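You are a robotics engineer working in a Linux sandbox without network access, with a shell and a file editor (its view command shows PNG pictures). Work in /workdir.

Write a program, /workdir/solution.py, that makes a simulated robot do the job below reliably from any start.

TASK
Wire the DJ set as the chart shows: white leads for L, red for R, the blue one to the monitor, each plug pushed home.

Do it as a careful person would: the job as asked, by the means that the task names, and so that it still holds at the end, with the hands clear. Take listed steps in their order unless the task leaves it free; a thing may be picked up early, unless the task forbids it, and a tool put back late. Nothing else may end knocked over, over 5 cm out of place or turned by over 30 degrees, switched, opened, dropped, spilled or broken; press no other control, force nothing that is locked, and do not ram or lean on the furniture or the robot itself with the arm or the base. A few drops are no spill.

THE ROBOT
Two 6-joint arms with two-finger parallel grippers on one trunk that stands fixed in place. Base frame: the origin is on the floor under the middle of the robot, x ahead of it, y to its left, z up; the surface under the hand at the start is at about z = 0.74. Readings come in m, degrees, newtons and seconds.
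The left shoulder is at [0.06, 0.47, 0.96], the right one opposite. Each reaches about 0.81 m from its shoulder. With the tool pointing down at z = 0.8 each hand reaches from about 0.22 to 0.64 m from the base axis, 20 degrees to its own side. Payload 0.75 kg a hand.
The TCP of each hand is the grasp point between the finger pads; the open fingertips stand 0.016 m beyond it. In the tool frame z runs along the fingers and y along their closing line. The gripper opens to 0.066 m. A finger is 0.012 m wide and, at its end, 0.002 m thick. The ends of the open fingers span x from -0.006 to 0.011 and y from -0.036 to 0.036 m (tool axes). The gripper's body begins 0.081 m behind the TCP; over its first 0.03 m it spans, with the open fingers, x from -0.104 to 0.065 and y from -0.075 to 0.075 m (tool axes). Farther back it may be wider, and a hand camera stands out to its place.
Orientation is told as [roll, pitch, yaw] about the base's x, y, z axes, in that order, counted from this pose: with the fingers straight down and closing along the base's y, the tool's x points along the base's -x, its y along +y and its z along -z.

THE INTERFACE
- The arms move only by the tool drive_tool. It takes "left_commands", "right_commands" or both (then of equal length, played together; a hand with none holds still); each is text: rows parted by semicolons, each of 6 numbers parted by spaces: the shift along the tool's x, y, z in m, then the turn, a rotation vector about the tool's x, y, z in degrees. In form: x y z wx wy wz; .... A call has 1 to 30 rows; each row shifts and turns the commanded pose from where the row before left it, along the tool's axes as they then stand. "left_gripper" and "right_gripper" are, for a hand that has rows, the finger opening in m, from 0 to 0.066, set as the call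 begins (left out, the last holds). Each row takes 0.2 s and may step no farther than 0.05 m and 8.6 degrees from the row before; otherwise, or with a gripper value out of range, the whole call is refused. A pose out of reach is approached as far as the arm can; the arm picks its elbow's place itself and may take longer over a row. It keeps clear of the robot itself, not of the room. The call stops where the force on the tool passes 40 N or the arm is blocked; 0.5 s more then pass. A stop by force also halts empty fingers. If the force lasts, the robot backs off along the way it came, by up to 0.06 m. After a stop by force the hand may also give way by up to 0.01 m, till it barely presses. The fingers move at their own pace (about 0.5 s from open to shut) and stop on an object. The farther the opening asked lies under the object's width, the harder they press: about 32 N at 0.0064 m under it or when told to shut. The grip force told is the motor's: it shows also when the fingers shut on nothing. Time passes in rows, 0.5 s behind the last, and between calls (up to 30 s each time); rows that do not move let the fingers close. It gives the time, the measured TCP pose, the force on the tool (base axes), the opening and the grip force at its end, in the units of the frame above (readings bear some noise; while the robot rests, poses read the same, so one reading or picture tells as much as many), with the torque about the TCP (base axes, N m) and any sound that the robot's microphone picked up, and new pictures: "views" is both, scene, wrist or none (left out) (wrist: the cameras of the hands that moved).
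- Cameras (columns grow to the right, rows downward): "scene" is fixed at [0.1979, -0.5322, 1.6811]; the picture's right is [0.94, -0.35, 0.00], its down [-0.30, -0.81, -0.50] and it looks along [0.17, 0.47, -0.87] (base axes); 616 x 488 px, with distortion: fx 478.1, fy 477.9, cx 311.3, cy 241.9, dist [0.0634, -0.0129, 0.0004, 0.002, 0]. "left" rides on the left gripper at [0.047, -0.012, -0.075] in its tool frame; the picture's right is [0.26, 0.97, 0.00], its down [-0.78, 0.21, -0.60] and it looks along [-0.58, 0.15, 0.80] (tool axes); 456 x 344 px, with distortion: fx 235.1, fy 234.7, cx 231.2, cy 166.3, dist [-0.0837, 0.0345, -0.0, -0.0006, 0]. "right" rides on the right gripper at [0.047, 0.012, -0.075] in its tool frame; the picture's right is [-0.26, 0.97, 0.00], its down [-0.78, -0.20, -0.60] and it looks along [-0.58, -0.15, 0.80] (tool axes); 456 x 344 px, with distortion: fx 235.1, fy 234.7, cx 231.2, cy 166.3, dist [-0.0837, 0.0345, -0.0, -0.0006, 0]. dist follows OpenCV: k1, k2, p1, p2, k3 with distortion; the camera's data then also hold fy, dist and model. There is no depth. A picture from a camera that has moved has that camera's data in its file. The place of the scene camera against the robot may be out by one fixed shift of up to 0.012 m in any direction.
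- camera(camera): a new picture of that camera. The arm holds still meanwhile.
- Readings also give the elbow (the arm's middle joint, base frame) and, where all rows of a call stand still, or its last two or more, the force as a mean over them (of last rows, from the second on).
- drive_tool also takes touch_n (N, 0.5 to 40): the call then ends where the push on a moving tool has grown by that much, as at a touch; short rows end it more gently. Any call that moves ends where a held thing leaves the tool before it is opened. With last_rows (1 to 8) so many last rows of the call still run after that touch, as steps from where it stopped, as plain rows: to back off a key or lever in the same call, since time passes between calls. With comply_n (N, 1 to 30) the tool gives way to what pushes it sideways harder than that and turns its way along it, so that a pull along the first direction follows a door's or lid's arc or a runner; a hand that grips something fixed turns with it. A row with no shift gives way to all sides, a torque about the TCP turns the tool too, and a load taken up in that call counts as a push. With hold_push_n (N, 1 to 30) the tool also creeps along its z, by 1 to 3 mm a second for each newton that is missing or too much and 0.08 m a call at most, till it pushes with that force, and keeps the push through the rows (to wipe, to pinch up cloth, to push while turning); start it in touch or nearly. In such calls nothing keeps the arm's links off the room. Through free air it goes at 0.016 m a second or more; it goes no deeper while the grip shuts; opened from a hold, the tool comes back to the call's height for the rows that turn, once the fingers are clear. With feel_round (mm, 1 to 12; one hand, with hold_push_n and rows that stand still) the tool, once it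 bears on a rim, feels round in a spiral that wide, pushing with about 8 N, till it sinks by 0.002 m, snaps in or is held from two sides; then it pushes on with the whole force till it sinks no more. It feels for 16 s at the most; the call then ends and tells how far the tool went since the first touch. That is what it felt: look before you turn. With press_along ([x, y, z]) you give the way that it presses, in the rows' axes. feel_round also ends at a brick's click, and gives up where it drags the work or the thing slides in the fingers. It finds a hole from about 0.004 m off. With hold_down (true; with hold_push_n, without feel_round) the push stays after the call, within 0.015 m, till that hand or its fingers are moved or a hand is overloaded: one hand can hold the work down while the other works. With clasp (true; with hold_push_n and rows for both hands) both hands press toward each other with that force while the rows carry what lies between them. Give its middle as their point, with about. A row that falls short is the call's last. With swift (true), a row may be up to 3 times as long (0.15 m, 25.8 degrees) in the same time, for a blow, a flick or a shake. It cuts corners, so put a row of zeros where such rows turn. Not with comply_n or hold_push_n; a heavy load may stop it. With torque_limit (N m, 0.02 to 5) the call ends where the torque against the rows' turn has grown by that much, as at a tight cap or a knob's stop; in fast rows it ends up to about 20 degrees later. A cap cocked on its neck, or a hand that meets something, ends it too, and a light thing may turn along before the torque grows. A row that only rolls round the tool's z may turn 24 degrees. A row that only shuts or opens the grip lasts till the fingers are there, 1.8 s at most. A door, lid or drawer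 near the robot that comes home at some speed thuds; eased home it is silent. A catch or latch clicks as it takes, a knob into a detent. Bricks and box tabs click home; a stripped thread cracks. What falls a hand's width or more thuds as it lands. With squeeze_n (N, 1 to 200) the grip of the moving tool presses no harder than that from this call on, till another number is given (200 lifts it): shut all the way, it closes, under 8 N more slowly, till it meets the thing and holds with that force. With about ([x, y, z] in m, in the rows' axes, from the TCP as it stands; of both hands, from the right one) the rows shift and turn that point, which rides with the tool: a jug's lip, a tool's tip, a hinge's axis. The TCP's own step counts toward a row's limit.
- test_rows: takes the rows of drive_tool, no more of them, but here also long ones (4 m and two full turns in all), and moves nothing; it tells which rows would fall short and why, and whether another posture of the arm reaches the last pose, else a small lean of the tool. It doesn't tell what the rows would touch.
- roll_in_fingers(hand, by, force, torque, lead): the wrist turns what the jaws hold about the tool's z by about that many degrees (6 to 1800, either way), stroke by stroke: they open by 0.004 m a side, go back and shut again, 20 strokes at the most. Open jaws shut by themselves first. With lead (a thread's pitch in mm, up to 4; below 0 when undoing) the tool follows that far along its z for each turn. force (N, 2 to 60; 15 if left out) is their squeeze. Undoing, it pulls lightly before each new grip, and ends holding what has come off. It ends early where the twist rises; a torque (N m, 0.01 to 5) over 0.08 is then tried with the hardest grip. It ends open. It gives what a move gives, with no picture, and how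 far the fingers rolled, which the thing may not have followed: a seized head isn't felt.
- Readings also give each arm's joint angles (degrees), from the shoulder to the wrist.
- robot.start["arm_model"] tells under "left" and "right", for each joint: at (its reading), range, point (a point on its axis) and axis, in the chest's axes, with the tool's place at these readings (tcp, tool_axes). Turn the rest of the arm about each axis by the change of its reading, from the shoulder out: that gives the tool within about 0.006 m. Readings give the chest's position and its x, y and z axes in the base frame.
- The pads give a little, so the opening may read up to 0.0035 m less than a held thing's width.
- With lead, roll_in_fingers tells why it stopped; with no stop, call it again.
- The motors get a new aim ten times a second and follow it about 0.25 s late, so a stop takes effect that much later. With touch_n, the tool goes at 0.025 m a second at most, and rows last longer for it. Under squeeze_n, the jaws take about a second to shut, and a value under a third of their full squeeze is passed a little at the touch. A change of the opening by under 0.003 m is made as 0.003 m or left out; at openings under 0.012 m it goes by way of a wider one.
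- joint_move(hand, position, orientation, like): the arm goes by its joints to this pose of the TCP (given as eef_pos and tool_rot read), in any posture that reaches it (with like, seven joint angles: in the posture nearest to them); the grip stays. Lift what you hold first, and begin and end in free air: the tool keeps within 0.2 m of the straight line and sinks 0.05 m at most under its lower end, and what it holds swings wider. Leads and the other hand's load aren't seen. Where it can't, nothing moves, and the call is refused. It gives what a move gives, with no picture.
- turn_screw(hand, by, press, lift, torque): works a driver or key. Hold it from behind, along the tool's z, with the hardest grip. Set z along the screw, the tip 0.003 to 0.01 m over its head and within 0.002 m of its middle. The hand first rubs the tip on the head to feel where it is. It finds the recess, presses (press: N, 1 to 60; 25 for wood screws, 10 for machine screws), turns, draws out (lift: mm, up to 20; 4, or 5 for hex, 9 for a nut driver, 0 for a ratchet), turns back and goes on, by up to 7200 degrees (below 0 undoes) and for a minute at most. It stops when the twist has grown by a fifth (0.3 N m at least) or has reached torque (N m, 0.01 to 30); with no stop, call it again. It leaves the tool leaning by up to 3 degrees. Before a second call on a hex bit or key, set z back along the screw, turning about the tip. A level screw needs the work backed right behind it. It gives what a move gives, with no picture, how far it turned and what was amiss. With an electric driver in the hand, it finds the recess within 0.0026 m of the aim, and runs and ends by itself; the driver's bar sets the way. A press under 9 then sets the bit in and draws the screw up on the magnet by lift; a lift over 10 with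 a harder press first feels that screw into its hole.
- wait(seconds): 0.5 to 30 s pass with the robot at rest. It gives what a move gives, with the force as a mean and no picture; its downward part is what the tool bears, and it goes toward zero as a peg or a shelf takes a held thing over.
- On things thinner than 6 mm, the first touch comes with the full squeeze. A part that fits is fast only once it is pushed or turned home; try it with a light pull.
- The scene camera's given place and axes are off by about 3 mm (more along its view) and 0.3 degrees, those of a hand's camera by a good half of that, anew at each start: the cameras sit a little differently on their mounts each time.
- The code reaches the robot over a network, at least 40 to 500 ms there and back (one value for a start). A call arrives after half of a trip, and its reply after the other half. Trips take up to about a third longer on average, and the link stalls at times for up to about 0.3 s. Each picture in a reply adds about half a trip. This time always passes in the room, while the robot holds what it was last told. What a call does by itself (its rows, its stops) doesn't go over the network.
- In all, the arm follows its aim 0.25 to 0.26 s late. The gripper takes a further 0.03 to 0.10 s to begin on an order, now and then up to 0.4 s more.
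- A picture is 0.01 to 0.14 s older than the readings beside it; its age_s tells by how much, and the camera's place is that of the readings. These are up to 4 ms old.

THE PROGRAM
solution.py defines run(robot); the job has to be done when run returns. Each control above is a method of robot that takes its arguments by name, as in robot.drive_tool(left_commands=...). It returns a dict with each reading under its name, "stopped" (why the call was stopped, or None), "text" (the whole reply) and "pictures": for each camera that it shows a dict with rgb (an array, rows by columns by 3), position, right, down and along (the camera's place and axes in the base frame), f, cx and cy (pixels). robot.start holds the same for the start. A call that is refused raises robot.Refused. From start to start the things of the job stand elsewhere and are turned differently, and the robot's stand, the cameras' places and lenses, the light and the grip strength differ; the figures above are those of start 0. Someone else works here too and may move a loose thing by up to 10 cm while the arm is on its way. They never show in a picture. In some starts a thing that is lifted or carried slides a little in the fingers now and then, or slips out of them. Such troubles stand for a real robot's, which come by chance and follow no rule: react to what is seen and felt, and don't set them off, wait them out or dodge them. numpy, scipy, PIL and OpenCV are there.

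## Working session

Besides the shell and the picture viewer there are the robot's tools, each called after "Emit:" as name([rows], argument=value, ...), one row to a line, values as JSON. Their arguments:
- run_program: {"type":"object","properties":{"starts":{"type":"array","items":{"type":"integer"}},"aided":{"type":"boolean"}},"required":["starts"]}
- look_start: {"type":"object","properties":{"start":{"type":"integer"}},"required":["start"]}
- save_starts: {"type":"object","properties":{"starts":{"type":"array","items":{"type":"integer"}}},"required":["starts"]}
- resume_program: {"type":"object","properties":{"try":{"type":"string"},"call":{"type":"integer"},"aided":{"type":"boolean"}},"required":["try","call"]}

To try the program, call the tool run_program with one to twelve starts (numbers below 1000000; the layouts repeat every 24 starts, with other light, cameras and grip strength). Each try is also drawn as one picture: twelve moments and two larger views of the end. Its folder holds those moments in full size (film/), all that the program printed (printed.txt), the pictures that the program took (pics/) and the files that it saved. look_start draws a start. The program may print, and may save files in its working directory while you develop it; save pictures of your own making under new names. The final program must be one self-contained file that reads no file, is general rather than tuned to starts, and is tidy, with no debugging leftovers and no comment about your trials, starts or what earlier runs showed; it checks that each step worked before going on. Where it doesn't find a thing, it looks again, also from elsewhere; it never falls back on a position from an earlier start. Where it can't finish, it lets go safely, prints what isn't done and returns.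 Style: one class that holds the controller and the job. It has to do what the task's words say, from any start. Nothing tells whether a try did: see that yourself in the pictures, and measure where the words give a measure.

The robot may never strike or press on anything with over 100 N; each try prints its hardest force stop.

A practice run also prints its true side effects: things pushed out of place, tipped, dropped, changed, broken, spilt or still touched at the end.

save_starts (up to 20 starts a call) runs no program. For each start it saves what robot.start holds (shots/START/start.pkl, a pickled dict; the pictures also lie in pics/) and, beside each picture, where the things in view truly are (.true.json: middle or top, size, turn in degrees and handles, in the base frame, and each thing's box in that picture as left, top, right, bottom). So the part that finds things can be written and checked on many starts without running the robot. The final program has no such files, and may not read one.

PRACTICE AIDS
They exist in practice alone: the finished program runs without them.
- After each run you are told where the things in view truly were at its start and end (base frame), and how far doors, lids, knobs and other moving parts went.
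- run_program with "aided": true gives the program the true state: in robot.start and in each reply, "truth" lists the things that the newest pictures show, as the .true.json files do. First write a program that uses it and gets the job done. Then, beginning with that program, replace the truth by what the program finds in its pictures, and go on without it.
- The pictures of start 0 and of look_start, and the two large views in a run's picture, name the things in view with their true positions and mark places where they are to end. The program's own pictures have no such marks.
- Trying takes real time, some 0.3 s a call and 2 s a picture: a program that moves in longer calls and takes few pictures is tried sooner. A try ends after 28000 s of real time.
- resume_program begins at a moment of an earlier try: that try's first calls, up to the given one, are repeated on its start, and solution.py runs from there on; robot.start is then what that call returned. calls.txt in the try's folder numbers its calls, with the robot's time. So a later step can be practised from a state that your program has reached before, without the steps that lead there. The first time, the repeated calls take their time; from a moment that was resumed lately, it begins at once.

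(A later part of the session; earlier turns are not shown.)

View /workdir/v/a.png

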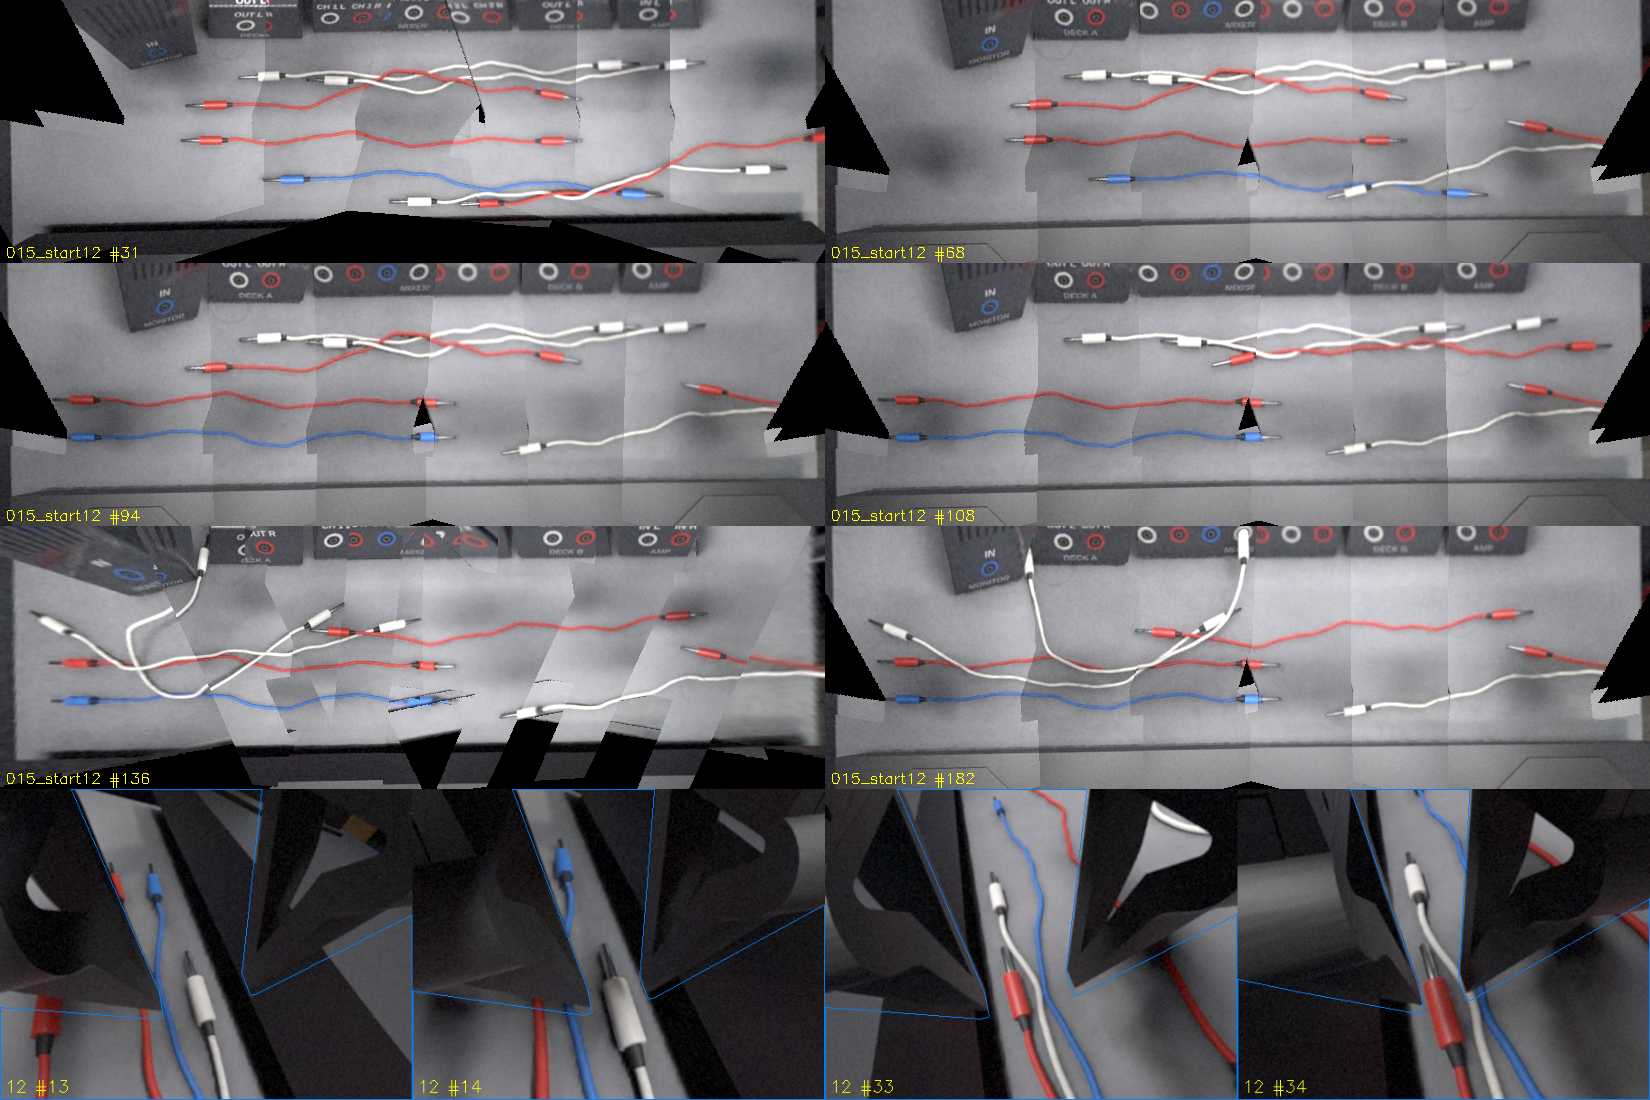

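```bash
cd /workdir/src; wc -l *; cat 00_head.py 10_motion.py 15_space.py
```

```text
  160 00_head.py
  201 10_motion.py
   96 15_space.py
  321 20_vision.py
  111 30_calib.py
  124 40_track.py
  172 50_pick.py
  201 60_insert.py
  146 70_job.py
 1532 total
"""Wire a DJ set: seven leads, fourteen plugs, two arms.

The hand cameras find the sockets and the plugs and calibrate the arms on them.  First each lead
is drawn out to the side of its outer device, which shows its other plug and leaves that before
the mixer.  Then the mixer's plugs go in, and last the outer ones, so that no loop falls on a loose
plug.  Each plug is measured in the fingers, lined up by sight and pushed until it snaps home.
Lengths are in m, forces in N, angles in radians unless a name says degrees.
"""
import itertools
from types import SimpleNamespace as Record

import cv2
import numpy as np
from scipy.linalg import block_diag
from scipy.optimize import linear_sum_assignment
from scipy.spatial import ConvexHull
from scipy.spatial.transform import Rotation

SIDES = ("left", "right")
OUTWARD = {"left": 1, "right": -1}
OTHER = {"left": "right", "right": "left"}
COLOURS = ("white", "red", "blue")
BRIGHT, SEEN = 3, 4  # Picture layers after those of the three colours.
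X, Y, Z = np.eye(3)
DEG = np.pi / 180
FINGERS_DOWN = np.diag([-1.0, 1.0, -1.0])

TABLE, TABLE_HALF = 0.74, 0.65
PLATFORM_EDGE, PLATFORM_TOP = 0.185, 0.837  # The plate that carries the arms.
SOCKET_HEIGHT = 0.785
RING_INNER, RING_OUTER = 0.0085, 0.01255
# Places along the row count from the mixer's middle to the left; loose devices may stand askew.
DEVICES = {name: Record(along=along, half=half, top=top, loose=loose) for name, along, half, top, loose in (
    ("monitor", 0.388, 0.055, 0.915, True),
    ("deck A", 0.245, 0.075, 0.826, False),
    ("mixer", 0.0, 0.16, 0.826, False),
    ("deck B", -0.245, 0.075, 0.826, False),
    ("amp", -0.3955, 0.065, 0.826, True))}
SOCKETS = {name: Record(colour=colour, device=device, along=along) for name, colour, device, along in (
    ("MONITOR IN", "blue", "monitor", 0.388),
    ("DECK A OUT L", "white", "deck A", 0.2675),
    ("DECK A OUT R", "red", "deck A", 0.2225),
    ("CH 1 L", "white", "mixer", 0.135),
    ("CH 1 R", "red", "mixer", 0.09),
    ("BOOTH", "blue", "mixer", 0.045),
    ("MAIN L", "white", "mixer", 0.0),
    ("MAIN R", "red", "mixer", -0.045),
    ("CH 2 L", "white", "mixer", -0.09),
    ("CH 2 R", "red", "mixer", -0.135),
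    ("DECK B OUT L", "white", "deck B", -0.2225),
    ("DECK B OUT R", "red", "deck B", -0.2675),
    ("AMP IN L", "white", "amp", -0.373),
    ("AMP IN R", "red", "amp", -0.418))}
# The chart: each lead's outer socket and its socket on the mixer.
CHART = (("DECK A OUT L", "CH 1 L"), ("DECK A OUT R", "CH 1 R"),
         ("DECK B OUT L", "CH 2 L"), ("DECK B OUT R", "CH 2 R"),
         ("AMP IN L", "MAIN L"), ("AMP IN R", "MAIN R"), ("MONITOR IN", "BOOTH"))
MATE = {**dict(CHART), **{inner: outer for outer, inner in CHART}}
FARTHER = {"amp": 1, "deck B": -1}  # Which of the leads of a colour a device gets, from the robot.

# A plug along its axis, from the middle of its coloured body toward the tip.
CONE_END, BODY_HALF, PIN_TIP = -0.0285, 0.0178, 0.0473
BODY_RADIUS, PIN_RADIUS = 0.0067, 0.0031
HOME = BODY_HALF - PIN_TIP  # The gap between tip and face when the plug is home.
LEAD_LENGTH, LEAD_SPAN = 0.565, 0.547  # Between the bodies of a taut lead, and of one lying loose.
HALO = {"white": 0.002, "red": 0.0007, "blue": 0.0004}  # How much nearer than it is a held plug looks.
GRIP_AT, SHOVE_AT = -0.005, -0.029  # Where the pads hold the body, and where they lie behind it.

# Corners of the finger at positive y, from its pad's plane, and the pad's middle, in tool axes.
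FINGER = np.array([[10, 0, 17], [10, 3, 17], [-1, 0, 16], [-1, 3, 16], [21, 7, -36], [20, 23, -34],
                   [27, 12, -55], [27, 24, -55], [-32, 9, -55], [-32, 24, -55],
                   [8, 5, -62], [18, 10, -70], [18, 24, -70], [-36, 10, -78], [-36, 24, -78]]) / 1000
PAD = np.array([0.0045, 0.0, 0.011])
# Corners at positive y of the hand's rail, bracket, camera and wrist, in mm.
HAND_PARTS = (
    [(x, y, z) for x, y in ((-24, 76), (24, 76), (-38, 40), (34, 40)) for z in (-81, -112)],
    [(-104, 24, -95), (-62, 24, -112), (-72, 24, -140), (-114, 24, -123)],
    [(x, 25, z) for x in (36, 65) for z in (-66, -97)],
    [(x, 35, z) for x in (-35, 35) for z in (-112, -230)])

# Joints from the shoulder out: stiffness (N m / rad), play from friction, sag, limits.
STIFFNESS = np.array([2.1, 4.5, 5.7, 2.0, 3.4, 2.0]) / DEG
PLAY = np.array([0.17, 0.95, 0.5, 0.25, 0.25, 0.22]) * DEG
SAG = np.array([0.0, -0.8, -0.2, 0.0, 0.0, 0.0]) * DEG
LOWEST = np.array([-110, -90, 34, -130, 10, -172]) * DEG
HIGHEST = np.array([110, 69, 170, 130, 125, 172]) * DEG

# Poses of the left hand for looking (x, y, z, heading and tilt in degrees); the right one mirrors them.
CALIBRATION_TOUR = ((0.33, 0.12, 0.92, 0, 20), (0.36, 0.17, 0.9, 40, 20), (0.35, 0.25, 0.92, -70, 15),
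                    (0.33, 0.28, 0.92, 0, 15), (0.33, 0.44, 0.95, 0, 5), (0.33, 0.33, 0.92, 80, 15))
SURVEYS = (((0.23, 0.42, 1.0, 0, -18), (0.23, 0.26, 1.0, 0, -18), (0.23, 0.1, 1.0, 0, -18)),
           ((0.33, 0.5, 0.98, 0, -22), (0.33, 0.34, 0.98, 0, -22), (0.33, 0.18, 0.98, 0, -22),
            (0.3, 0.04, 0.98, -20, -15)),
           ((0.33, 0.45, 0.96, -80, -10), (0.35, 0.3, 0.94, -80, -5), (0.33, 0.15, 0.94, -80, 0),
            (0.3, 0.12, 0.94, 70, -5)))


def unit(v):
    return v / np.linalg.norm(v, axis=-1, keepdims=True)


def norm(v):
    return np.linalg.norm(v, axis=-1)


def turn(vector):
    """The rotation matrix of a rotation vector."""
    return cv2.Rodrigues(np.asarray(vector, float))[0]


def turn_of(matrix):
    """The rotation vector of a rotation matrix."""
    return Rotation.from_matrix(matrix).as_rotvec()


def level(heading):
    """The level unit vector with this heading."""
    return np.array([np.cos(heading), np.sin(heading), 0.0])


def heading_of(v):
    return np.arctan2(v[1], v[0])


def attitude(heading, tilt, roll=0.0):
    """Tool axes over a level plug: fingers tilted toward its tip, then rolled round it."""
    return turn(Z * heading) @ turn(X * roll) @ turn(-Y * tilt) @ FINGERS_DOWN


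def lattice(xs, ys, zs):
    return np.stack(np.meshgrid(xs, ys, zs, indexing="ij"), -1)


def wireframe(corners):
    """Points along the edges of the convex hull of these corners."""
    edges = {pair for face in ConvexHull(corners).simplices for pair in itertools.combinations(sorted(face), 2)}
    return np.vstack([np.linspace(corners[a], corners[b], int(norm(corners[a] - corners[b]) / 0.008) + 2)
                      for a, b in sorted(edges)])


class Wiring:
    """The controller of both arms and the job."""

    def __init__(self, robot):
        self.robot = robot
        self.reply = robot.start
        self.arms = {side: self.build_arm(side) for side in SIDES}
        for side in SIDES:
            self.arms[side].command = self.joints(side)
        self.finger_shape = wireframe(FINGER)
        self.hand_shape = np.vstack([wireframe(np.vstack([part, np.multiply(part, [1, -1, 1])]) / 1000)
                                     for part in HAND_PARTS])
        self.devices = {}
        self.state = dict.fromkeys(SOCKETS, "empty")  # Then "in", "home" and at last "checked".
        self.checks = dict.fromkeys(SOCKETS, 0)
        self.plugs = {name: Record(socket=name, colour=socket.colour, centre=None, axis=None, seen=False,
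                                   sought=False, laid=False, tries=0, misgrips=0) for name, socket in SOCKETS.items()}
        self.overview = []
        self.snapped = False

    # ---- Kinematics ----

    def build_arm(self, side):
        model = self.robot.start["arm_model"][side]
        used = [0, 1, 3, 4, 5, 6]
        chest = np.array(self.robot.start["chest position"])
        q = np.radians(model["at"])[used]
        points, axes = np.array(model["point"])[used] + chest, np.array(model["axis"])[used]
        shoulder, elbow, wrist = points[1], points[2], points[4]
        tool = Rotation.from_matrix(np.array(model["tool_axes"]).T).as_matrix()
        signs = np.sign([axes[0, 2], 1, 1, axes[3] @ (wrist - elbow), 1, axes[5] @ tool[:, 2]])
        frames = self.frames(q * signs)
        picture = self.robot.start["pictures"][side]
        place, rotation = self.read_pose(side)
        camera = rotation.T @ np.column_stack([picture[k] for k in ("right", "down", "along")])
        return Record(
            signs=signs, shoulder=shoulder, upper=frames[1].T @ (elbow - shoulder),
            fore=norm(wrist - elbow), hand=tool.T @ (model["tcp"] + chest - wrist),
            flange=frames[5].T @ tool,
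            mount=(rotation.T @ (picture["position"] - place), Rotation.from_matrix(camera).as_matrix()),
            offset=np.zeros(6), mount_shift=np.zeros(3), mount_turn=np.zeros(3),
            sag=SAG.copy(), play=PLAY.copy(), command=None, adrift=True, opening=0.066, held=None)

    @staticmethod
    def frames(a):
        """The axes of the links for the signed joint angles a."""
        steps = (Z * a[0], Y * a[1], Y * (a[2] - np.pi / 2), X * a[3], Y * a[4], X * a[5])
        return list(itertools.accumulate(map(turn, steps), np.matmul))

    def forward(self, side, q, jacobian=False):
        arm = self.arms[side]
        f = self.frames(q * arm.signs)
        elbow = arm.shoulder + f[1] @ arm.upper
        wrist = elbow + f[2][:, 0] * arm.fore
        rotation = f[5] @ arm.flange
        place = wrist + rotation @ arm.hand
        if not jacobian:
            return place, rotation
        axes = np.array([m[:, k] for m, k in zip(f, (2, 1, 1, 0, 1, 0))]) * arm.signs[:, None]
        pivots = np.array([arm.shoulder, arm.shoulder, elbow, wrist, wrist, wrist])
        return np.vstack([np.cross(axes, place - pivots).T, axes.T])

    def inverse(self, side, place, rotation, near=None):
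        """Joint angles for a pose, in the posture nearest to near; short of it if out of reach."""
        arm = self.arms[side]
        reach = place - rotation @ arm.hand - arm.shoulder
        upper, span = norm(arm.upper), norm(reach)
        bend = np.arccos(np.clip((span**2 - upper**2 - arm.fore**2) / (2 * upper * arm.fore), -1, 1))
        lean = (np.arctan2(norm(reach[:2]), reach[2])
                - np.arctan2(arm.fore * np.sin(bend), upper + arm.fore * np.cos(bend)))
        kink = np.arctan2(arm.upper[0], arm.upper[2])
        base = [heading_of(reach), lean - kink, bend + kink]
        m = self.frames(base + [0, 0, 0])[2].T @ rotation @ arm.flange.T
        wrist = np.array([np.arctan2(m[1, 0], -m[2, 0]), np.arccos(np.clip(m[0, 0], -1, 1)),
                          np.arctan2(m[0, 1], m[0, 2])])
        q = np.r_[base, wrist] * arm.signs
        if near is None:
            return q
        flipped = q * [1, 1, 1, 1, -1, 1] + [0, 0, 0, np.pi, 0, np.pi]
        options = [near + (o - near + np.pi) % (2 * np.pi) - np.pi for o in (q, flipped)]
        return min(options, key=lambda o: norm(o - near))

    def read_pose(self, side):
        rotation = Rotation.from_euler("xyz", self.reply[side + "_tool_rot"], degrees=True).as_matrix()
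        return np.array(self.reply[side + "_eef_pos"]), rotation @ FINGERS_DOWN

    def joints(self, side):
        near = np.radians(self.reply[side + "_joint angles"])[[0, 1, 3, 4, 5, 6]]
        return self.inverse(side, *self.read_pose(side), near)

    def pose(self, side):
        """The calibrated pose of the tool."""
        return self.forward(side, self.joints(side) + self.arms[side].offset)

    def solve(self, side, place, rotation):
        """The joint readings at which the tool truly has this pose."""
        return self.inverse(side, np.asarray(place, float), rotation) - self.arms[side].offset

    def margin(self, side, place, rotation):
        """How far the joints stay from their limits and singular postures, in degrees."""
        q = self.solve(side, place, rotation)
        return np.minimum(q - LOWEST, HIGHEST - q).min() / DEG

    # ---- Motion ----

    def route(self, side, goals, step):
        """Joint readings along straight lines of the tool through the goal poses."""
        offset = self.arms[side].offset
        q, path = self.joints(side), []
        for place, rotation in goals:
            goal, begin = self.solve(side, place, rotation), q
            start, end = self.forward(side, begin + offset)[0], self.forward(side, goal + offset)[0]
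            count = int(max(norm(end - start) / step, np.abs(goal - begin).max() / (7 * DEG))) + 1
            for share in np.arange(1, count + 1) / count:
                q = begin + (goal - begin) * share
                for _ in range(3):
                    miss = start + (end - start) * share - self.forward(side, q + offset)[0]
                    lever = self.forward(side, q + offset, True)[:3, :3]
                    q = q + np.r_[np.linalg.solve(lever.T @ lever + 1e-4 * np.eye(3), lever.T @ miss), 0, 0, 0]
                path.append(q)
        return path

    def slack(self, side, q):
        """The joints' sag and play in a posture; those of the shoulder grow with the reach."""
        arm, (place, rotation) = self.arms[side], self.forward(side, q)
        load = np.eye(6)[1] * (norm((place - rotation @ arm.hand - arm.shoulder)[:2]) - 0.35)
        return arm.sag - 4.4 * DEG * load, arm.play + 1.85 * DEG * load

    def lead_ahead(self, side, path):
        """Commands that make the soft joints follow a path, and each joint's last direction."""
        before = self.joints(side)
        sag, play = self.slack(side, before)
        lead = np.clip((self.arms[side].command - before - sag) / play, -1, 1)
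        commands, run = [], np.zeros(6)
        for q in path:
            change = q - before
            run = np.where(run * change > 0, run + change, change)
            lead = np.clip(lead + change / (0.03 * DEG), -1, 1)
            sag, play = self.slack(side, q)
            commands.append(q + sag + play * lead)
            before = q
        return commands, run

    def rows(self, side, commands):
        """The commands as (row text, command) pairs, each within the limits of a row."""
        rows, last = [], self.arms[side].command
        place, rotation = self.forward(side, last)
        waiting = list(commands)
        while waiting:
            new_place, new_rotation = self.forward(side, waiting[0])
            shift, twist = rotation.T @ (new_place - place), turn_of(rotation.T @ new_rotation) / DEG
            if norm(shift) > 0.049 or norm(twist) > 8.4:
                waiting.insert(0, (last + waiting[0]) / 2)
                continue
            last, place, rotation = waiting.pop(0), new_place, new_rotation
            rows.append((" ".join(f"{v:.6f}" for v in (*shift, *twist)), last))
        return rows

    def send(self, commands, opening=None, look=False, **options):
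        """Play joint commands on one or both arms; True if nothing stopped them."""
        rows = {side: self.rows(side, c) for side, c in commands.items()}
        count = max(map(len, rows.values()))
        for side, own in rows.items():
            own += [("0 0 0 0 0 0", own[-1][1])] * (count - len(own))
            if opening is not None:
                self.arms[side].opening = options[side + "_gripper"] = opening
        for first in range(0, count, 30):
            parts = {side: own[first:first + 30] for side, own in rows.items()}
            texts = {side + "_commands": ";".join(text for text, _ in part) for side, part in parts.items()}
            if look and first + 30 >= count:
                options["views"] = "wrist"
            self.reply = self.robot.drive_tool(**texts, **options)
            self.snapped |= "snap" in str(self.reply.get("heard"))
            rebased = "measured one" in self.reply["text"]
            for side, part in parts.items():
                self.arms[side].command = self.joints(side) if rebased else part[-1][1]
                self.arms[side].adrift |= rebased or bool(self.reply["stopped"])
            if self.reply["stopped"]:
                return False
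        return True

    def move(self, goals, step=0.04, **options):
        """Move one or both tools through poses in free air, learning the joints' sag and play."""
        plans = {side: self.lead_ahead(side, self.route(side, poses, step)) for side, poses in goals.items()}
        arrived = self.send({side: plan[0] + plan[0][-1:] for side, plan in plans.items()}, **options)
        for side, (_, run) in plans.items():
            self.check_grip(side)
            if not arrived:
                raise RuntimeError(self.reply["stopped"])
            arm, q = self.arms[side], self.joints(side)
            (sag, play), sense = self.slack(side, q), np.sign(run) * (np.abs(run) > 0.25 * DEG)
            surprise = np.clip(arm.command - q - sag - play * sense, -0.6 * DEG, 0.6 * DEG) * np.abs(sense)
            surprise *= not arm.adrift
            arm.sag += 0.35 * surprise
            arm.play = np.clip(arm.play + 0.2 * surprise * sense, 0.4 * PLAY, 2.5 * PLAY)

    def feel(self, side, poses, step, **options):
        """Move a tool through poses where it may touch something."""
        commands, _ = self.lead_ahead(side, self.route(side, poses, step))
        if not self.send({side: commands + commands[-1:]}, **options):
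            raise RuntimeError(self.reply["stopped"])
        self.check_grip(side)

    def grip(self, side, opening, **options):
        self.send({side: [self.arms[side].command] * 3}, opening, **options)

    def check_grip(self, side):
        if self.arms[side].held and self.reply[side + "_opening"] < 0.004:
            raise RuntimeError("a plug slipped out of the %s hand" % side)

    def anchor(self, side):
        """Command the present pose outright, since rows only add to what was commanded before."""
        arm = self.arms[side]
        place, rotation = self.forward(side, arm.command)
        angles = Rotation.from_matrix(rotation @ FINGERS_DOWN).as_euler("xyz", degrees=True)
        self.reply = self.robot.joint_move(hand=side, position=place.tolist(), orientation=angles.tolist(),
                                           like=self.reply[side + "_joint angles"])
        arm.adrift = "measured one" in self.reply["text"]
        if arm.adrift:
            arm.command = self.joints(side)

    # ---- Free space ----

    def socket(self, name):
        """The middle of a socket's mouth and the direction into it."""
        socket = SOCKETS[name]
        device = self.devices[socket.device]
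        across = level(device.heading + np.pi / 2)
        return device.centre + across * (socket.along - DEVICES[socket.device].along), level(device.heading)

    def obstacles(self):
        """Boxes as origin, heading, low corner and high corner, with heights from the floor."""
        mixer = self.devices["mixer"].centre
        boxes = [(X * PLATFORM_EDGE, 0.0, (-1, -1, PLATFORM_TOP - 0.04), (0, 1, PLATFORM_TOP)),
                 (mixer, 0.0, (-1, TABLE_HALF, 0), (1, 1, 2)),
                 (mixer, 0.0, (0.04, -0.33, 0), (0.2, 0.33, 0.85))]
        for name, device in self.devices.items():
            half, top = DEVICES[name].half, DEVICES[name].top
            boxes.append((device.centre, device.heading, (0, -half, 0), (0.16, half, top)))
        for name in SOCKETS:
            if self.state[name] != "empty":
                mouth, inward = self.socket(name)
                boxes.append((mouth, heading_of(inward), (-0.05, -BODY_RADIUS, mouth[2] - BODY_RADIUS),
                              (0, BODY_RADIUS, mouth[2] + BODY_RADIUS)))
        return [(origin * [1, 1, 0], turn(Z * heading), np.array(low), np.array(high))
                for origin, heading, low, high in boxes]

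    def clearance(self, place, rotation, opening, boxes, load=()):
        """How near the hand and the points of its load come to the boxes, or its body to the table."""
        finger = self.finger_shape + Y * opening / 2
        points = place + np.vstack([self.hand_shape, finger, finger * [1, -1, 1], *load]) @ rotation.T
        nearest = min(points[:len(self.hand_shape), 2].min() - TABLE, 0.03)
        for origin, axes, low, high in boxes:
            middle = (place - origin) @ axes
            if norm(middle - np.clip(middle, low, high)) < 0.2:
                local = (points - origin) @ axes
                beyond = np.maximum(low - local, local - high)
                nearest = min(nearest, (norm(np.maximum(beyond, 0)) + np.minimum(beyond.max(axis=1), 0)).min())
        return nearest

    def easiest(self, side, options, opening):
        """Of options with a cost and poses, the one that leaves joints and hand most room.

        Its ease is at most 1, and below 0 if it can't be done.
        """
        boxes, best = self.obstacles(), None

        def ease(option, room):
            return room - 2 if room < 0.33 else max(min(room, 1) - option.cost, 0.01 * room)

        for option in options:
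            option.room = min(self.margin(side, *pose) for pose in option.poses) / 15
        for option in sorted(options, key=lambda o: -ease(o, o.room)):
            if best and ease(option, option.room) <= best.ease:
                break
            gap = min(self.clearance(*pose, opening, boxes) for pose in option.poses)
            option.side, option.ease = side, ease(option, min(option.room, gap / 0.011))
            if not best or option.ease > best.ease:
                best = option
        return best

    def way(self, side, place, rotation):
        """Poses that lead to this one by way of the lowest height at which nothing is near."""
        arm, boxes, start = self.arms[side], self.obstacles(), self.pose(side)
        load = [arm.held.centre + np.outer(np.linspace(CONE_END, PIN_TIP, 8), arm.held.axis)] if arm.held else []
        opening = 2 * BODY_RADIUS if arm.held else max(arm.opening, 0.04)
        needed = min(self.clearance(*pose, opening, boxes, load) for pose in (start, (place, rotation)))
        for height in np.arange(0.815, 1.02, 0.025):
            poses = [(np.r_[p[:2], height], r) for p, r in (start, (place, rotation)) if p[2] < height]
            poses.append((place, rotation))
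            if all(self.clearance(*self.forward(side, q + arm.offset), opening, boxes, load)
                   >= min(0.018, needed - 0.002) for q in self.route(side, poses, 0.025)):
                break
        return poses

    def station(self, side, x, y, z, heading, tilt):
        """A pose for looking; the farther out it is, the more it shifts with the row of devices."""
        middle = self.devices["mixer"].centre[1] if self.devices else 0.0
        return (np.array([x, y * (OUTWARD[side] + middle / 0.45), z]),
                attitude(heading * DEG * OUTWARD[side], tilt * DEG))

    def viewpoint(self, side, point, short):
        """A pose from which a hand's camera sees a point well, at least this much short of it."""
        shoulder = self.arms[side].shoulder * [1, 1, 0]
        away = point * [1, 1, 0] - shoulder
        reach = np.clip(norm(away) - short, 0.22, 0.47)
        tilt = np.clip(np.arctan2(norm(away) - reach + 0.03, 0.3) - 45 * DEG, -25 * DEG, 15 * DEG)
        return shoulder + unit(away) * reach + Z * 0.97, attitude(heading_of(away), tilt)

    def travel(self, side, place, rotation, **options):
        """Bring a tool to a pose round all obstacles, with the other arm out of the way."""
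        other = OTHER[side]
        rest = self.station(other, *SURVEYS[0][0])
        if norm(self.pose(other)[0] - rest[0]) > 0.03:
            self.move({other: self.way(other, *rest)})
        self.move({side: self.way(side, place, rotation)}, 0.028 if self.arms[side].held else 0.04, **options)
```

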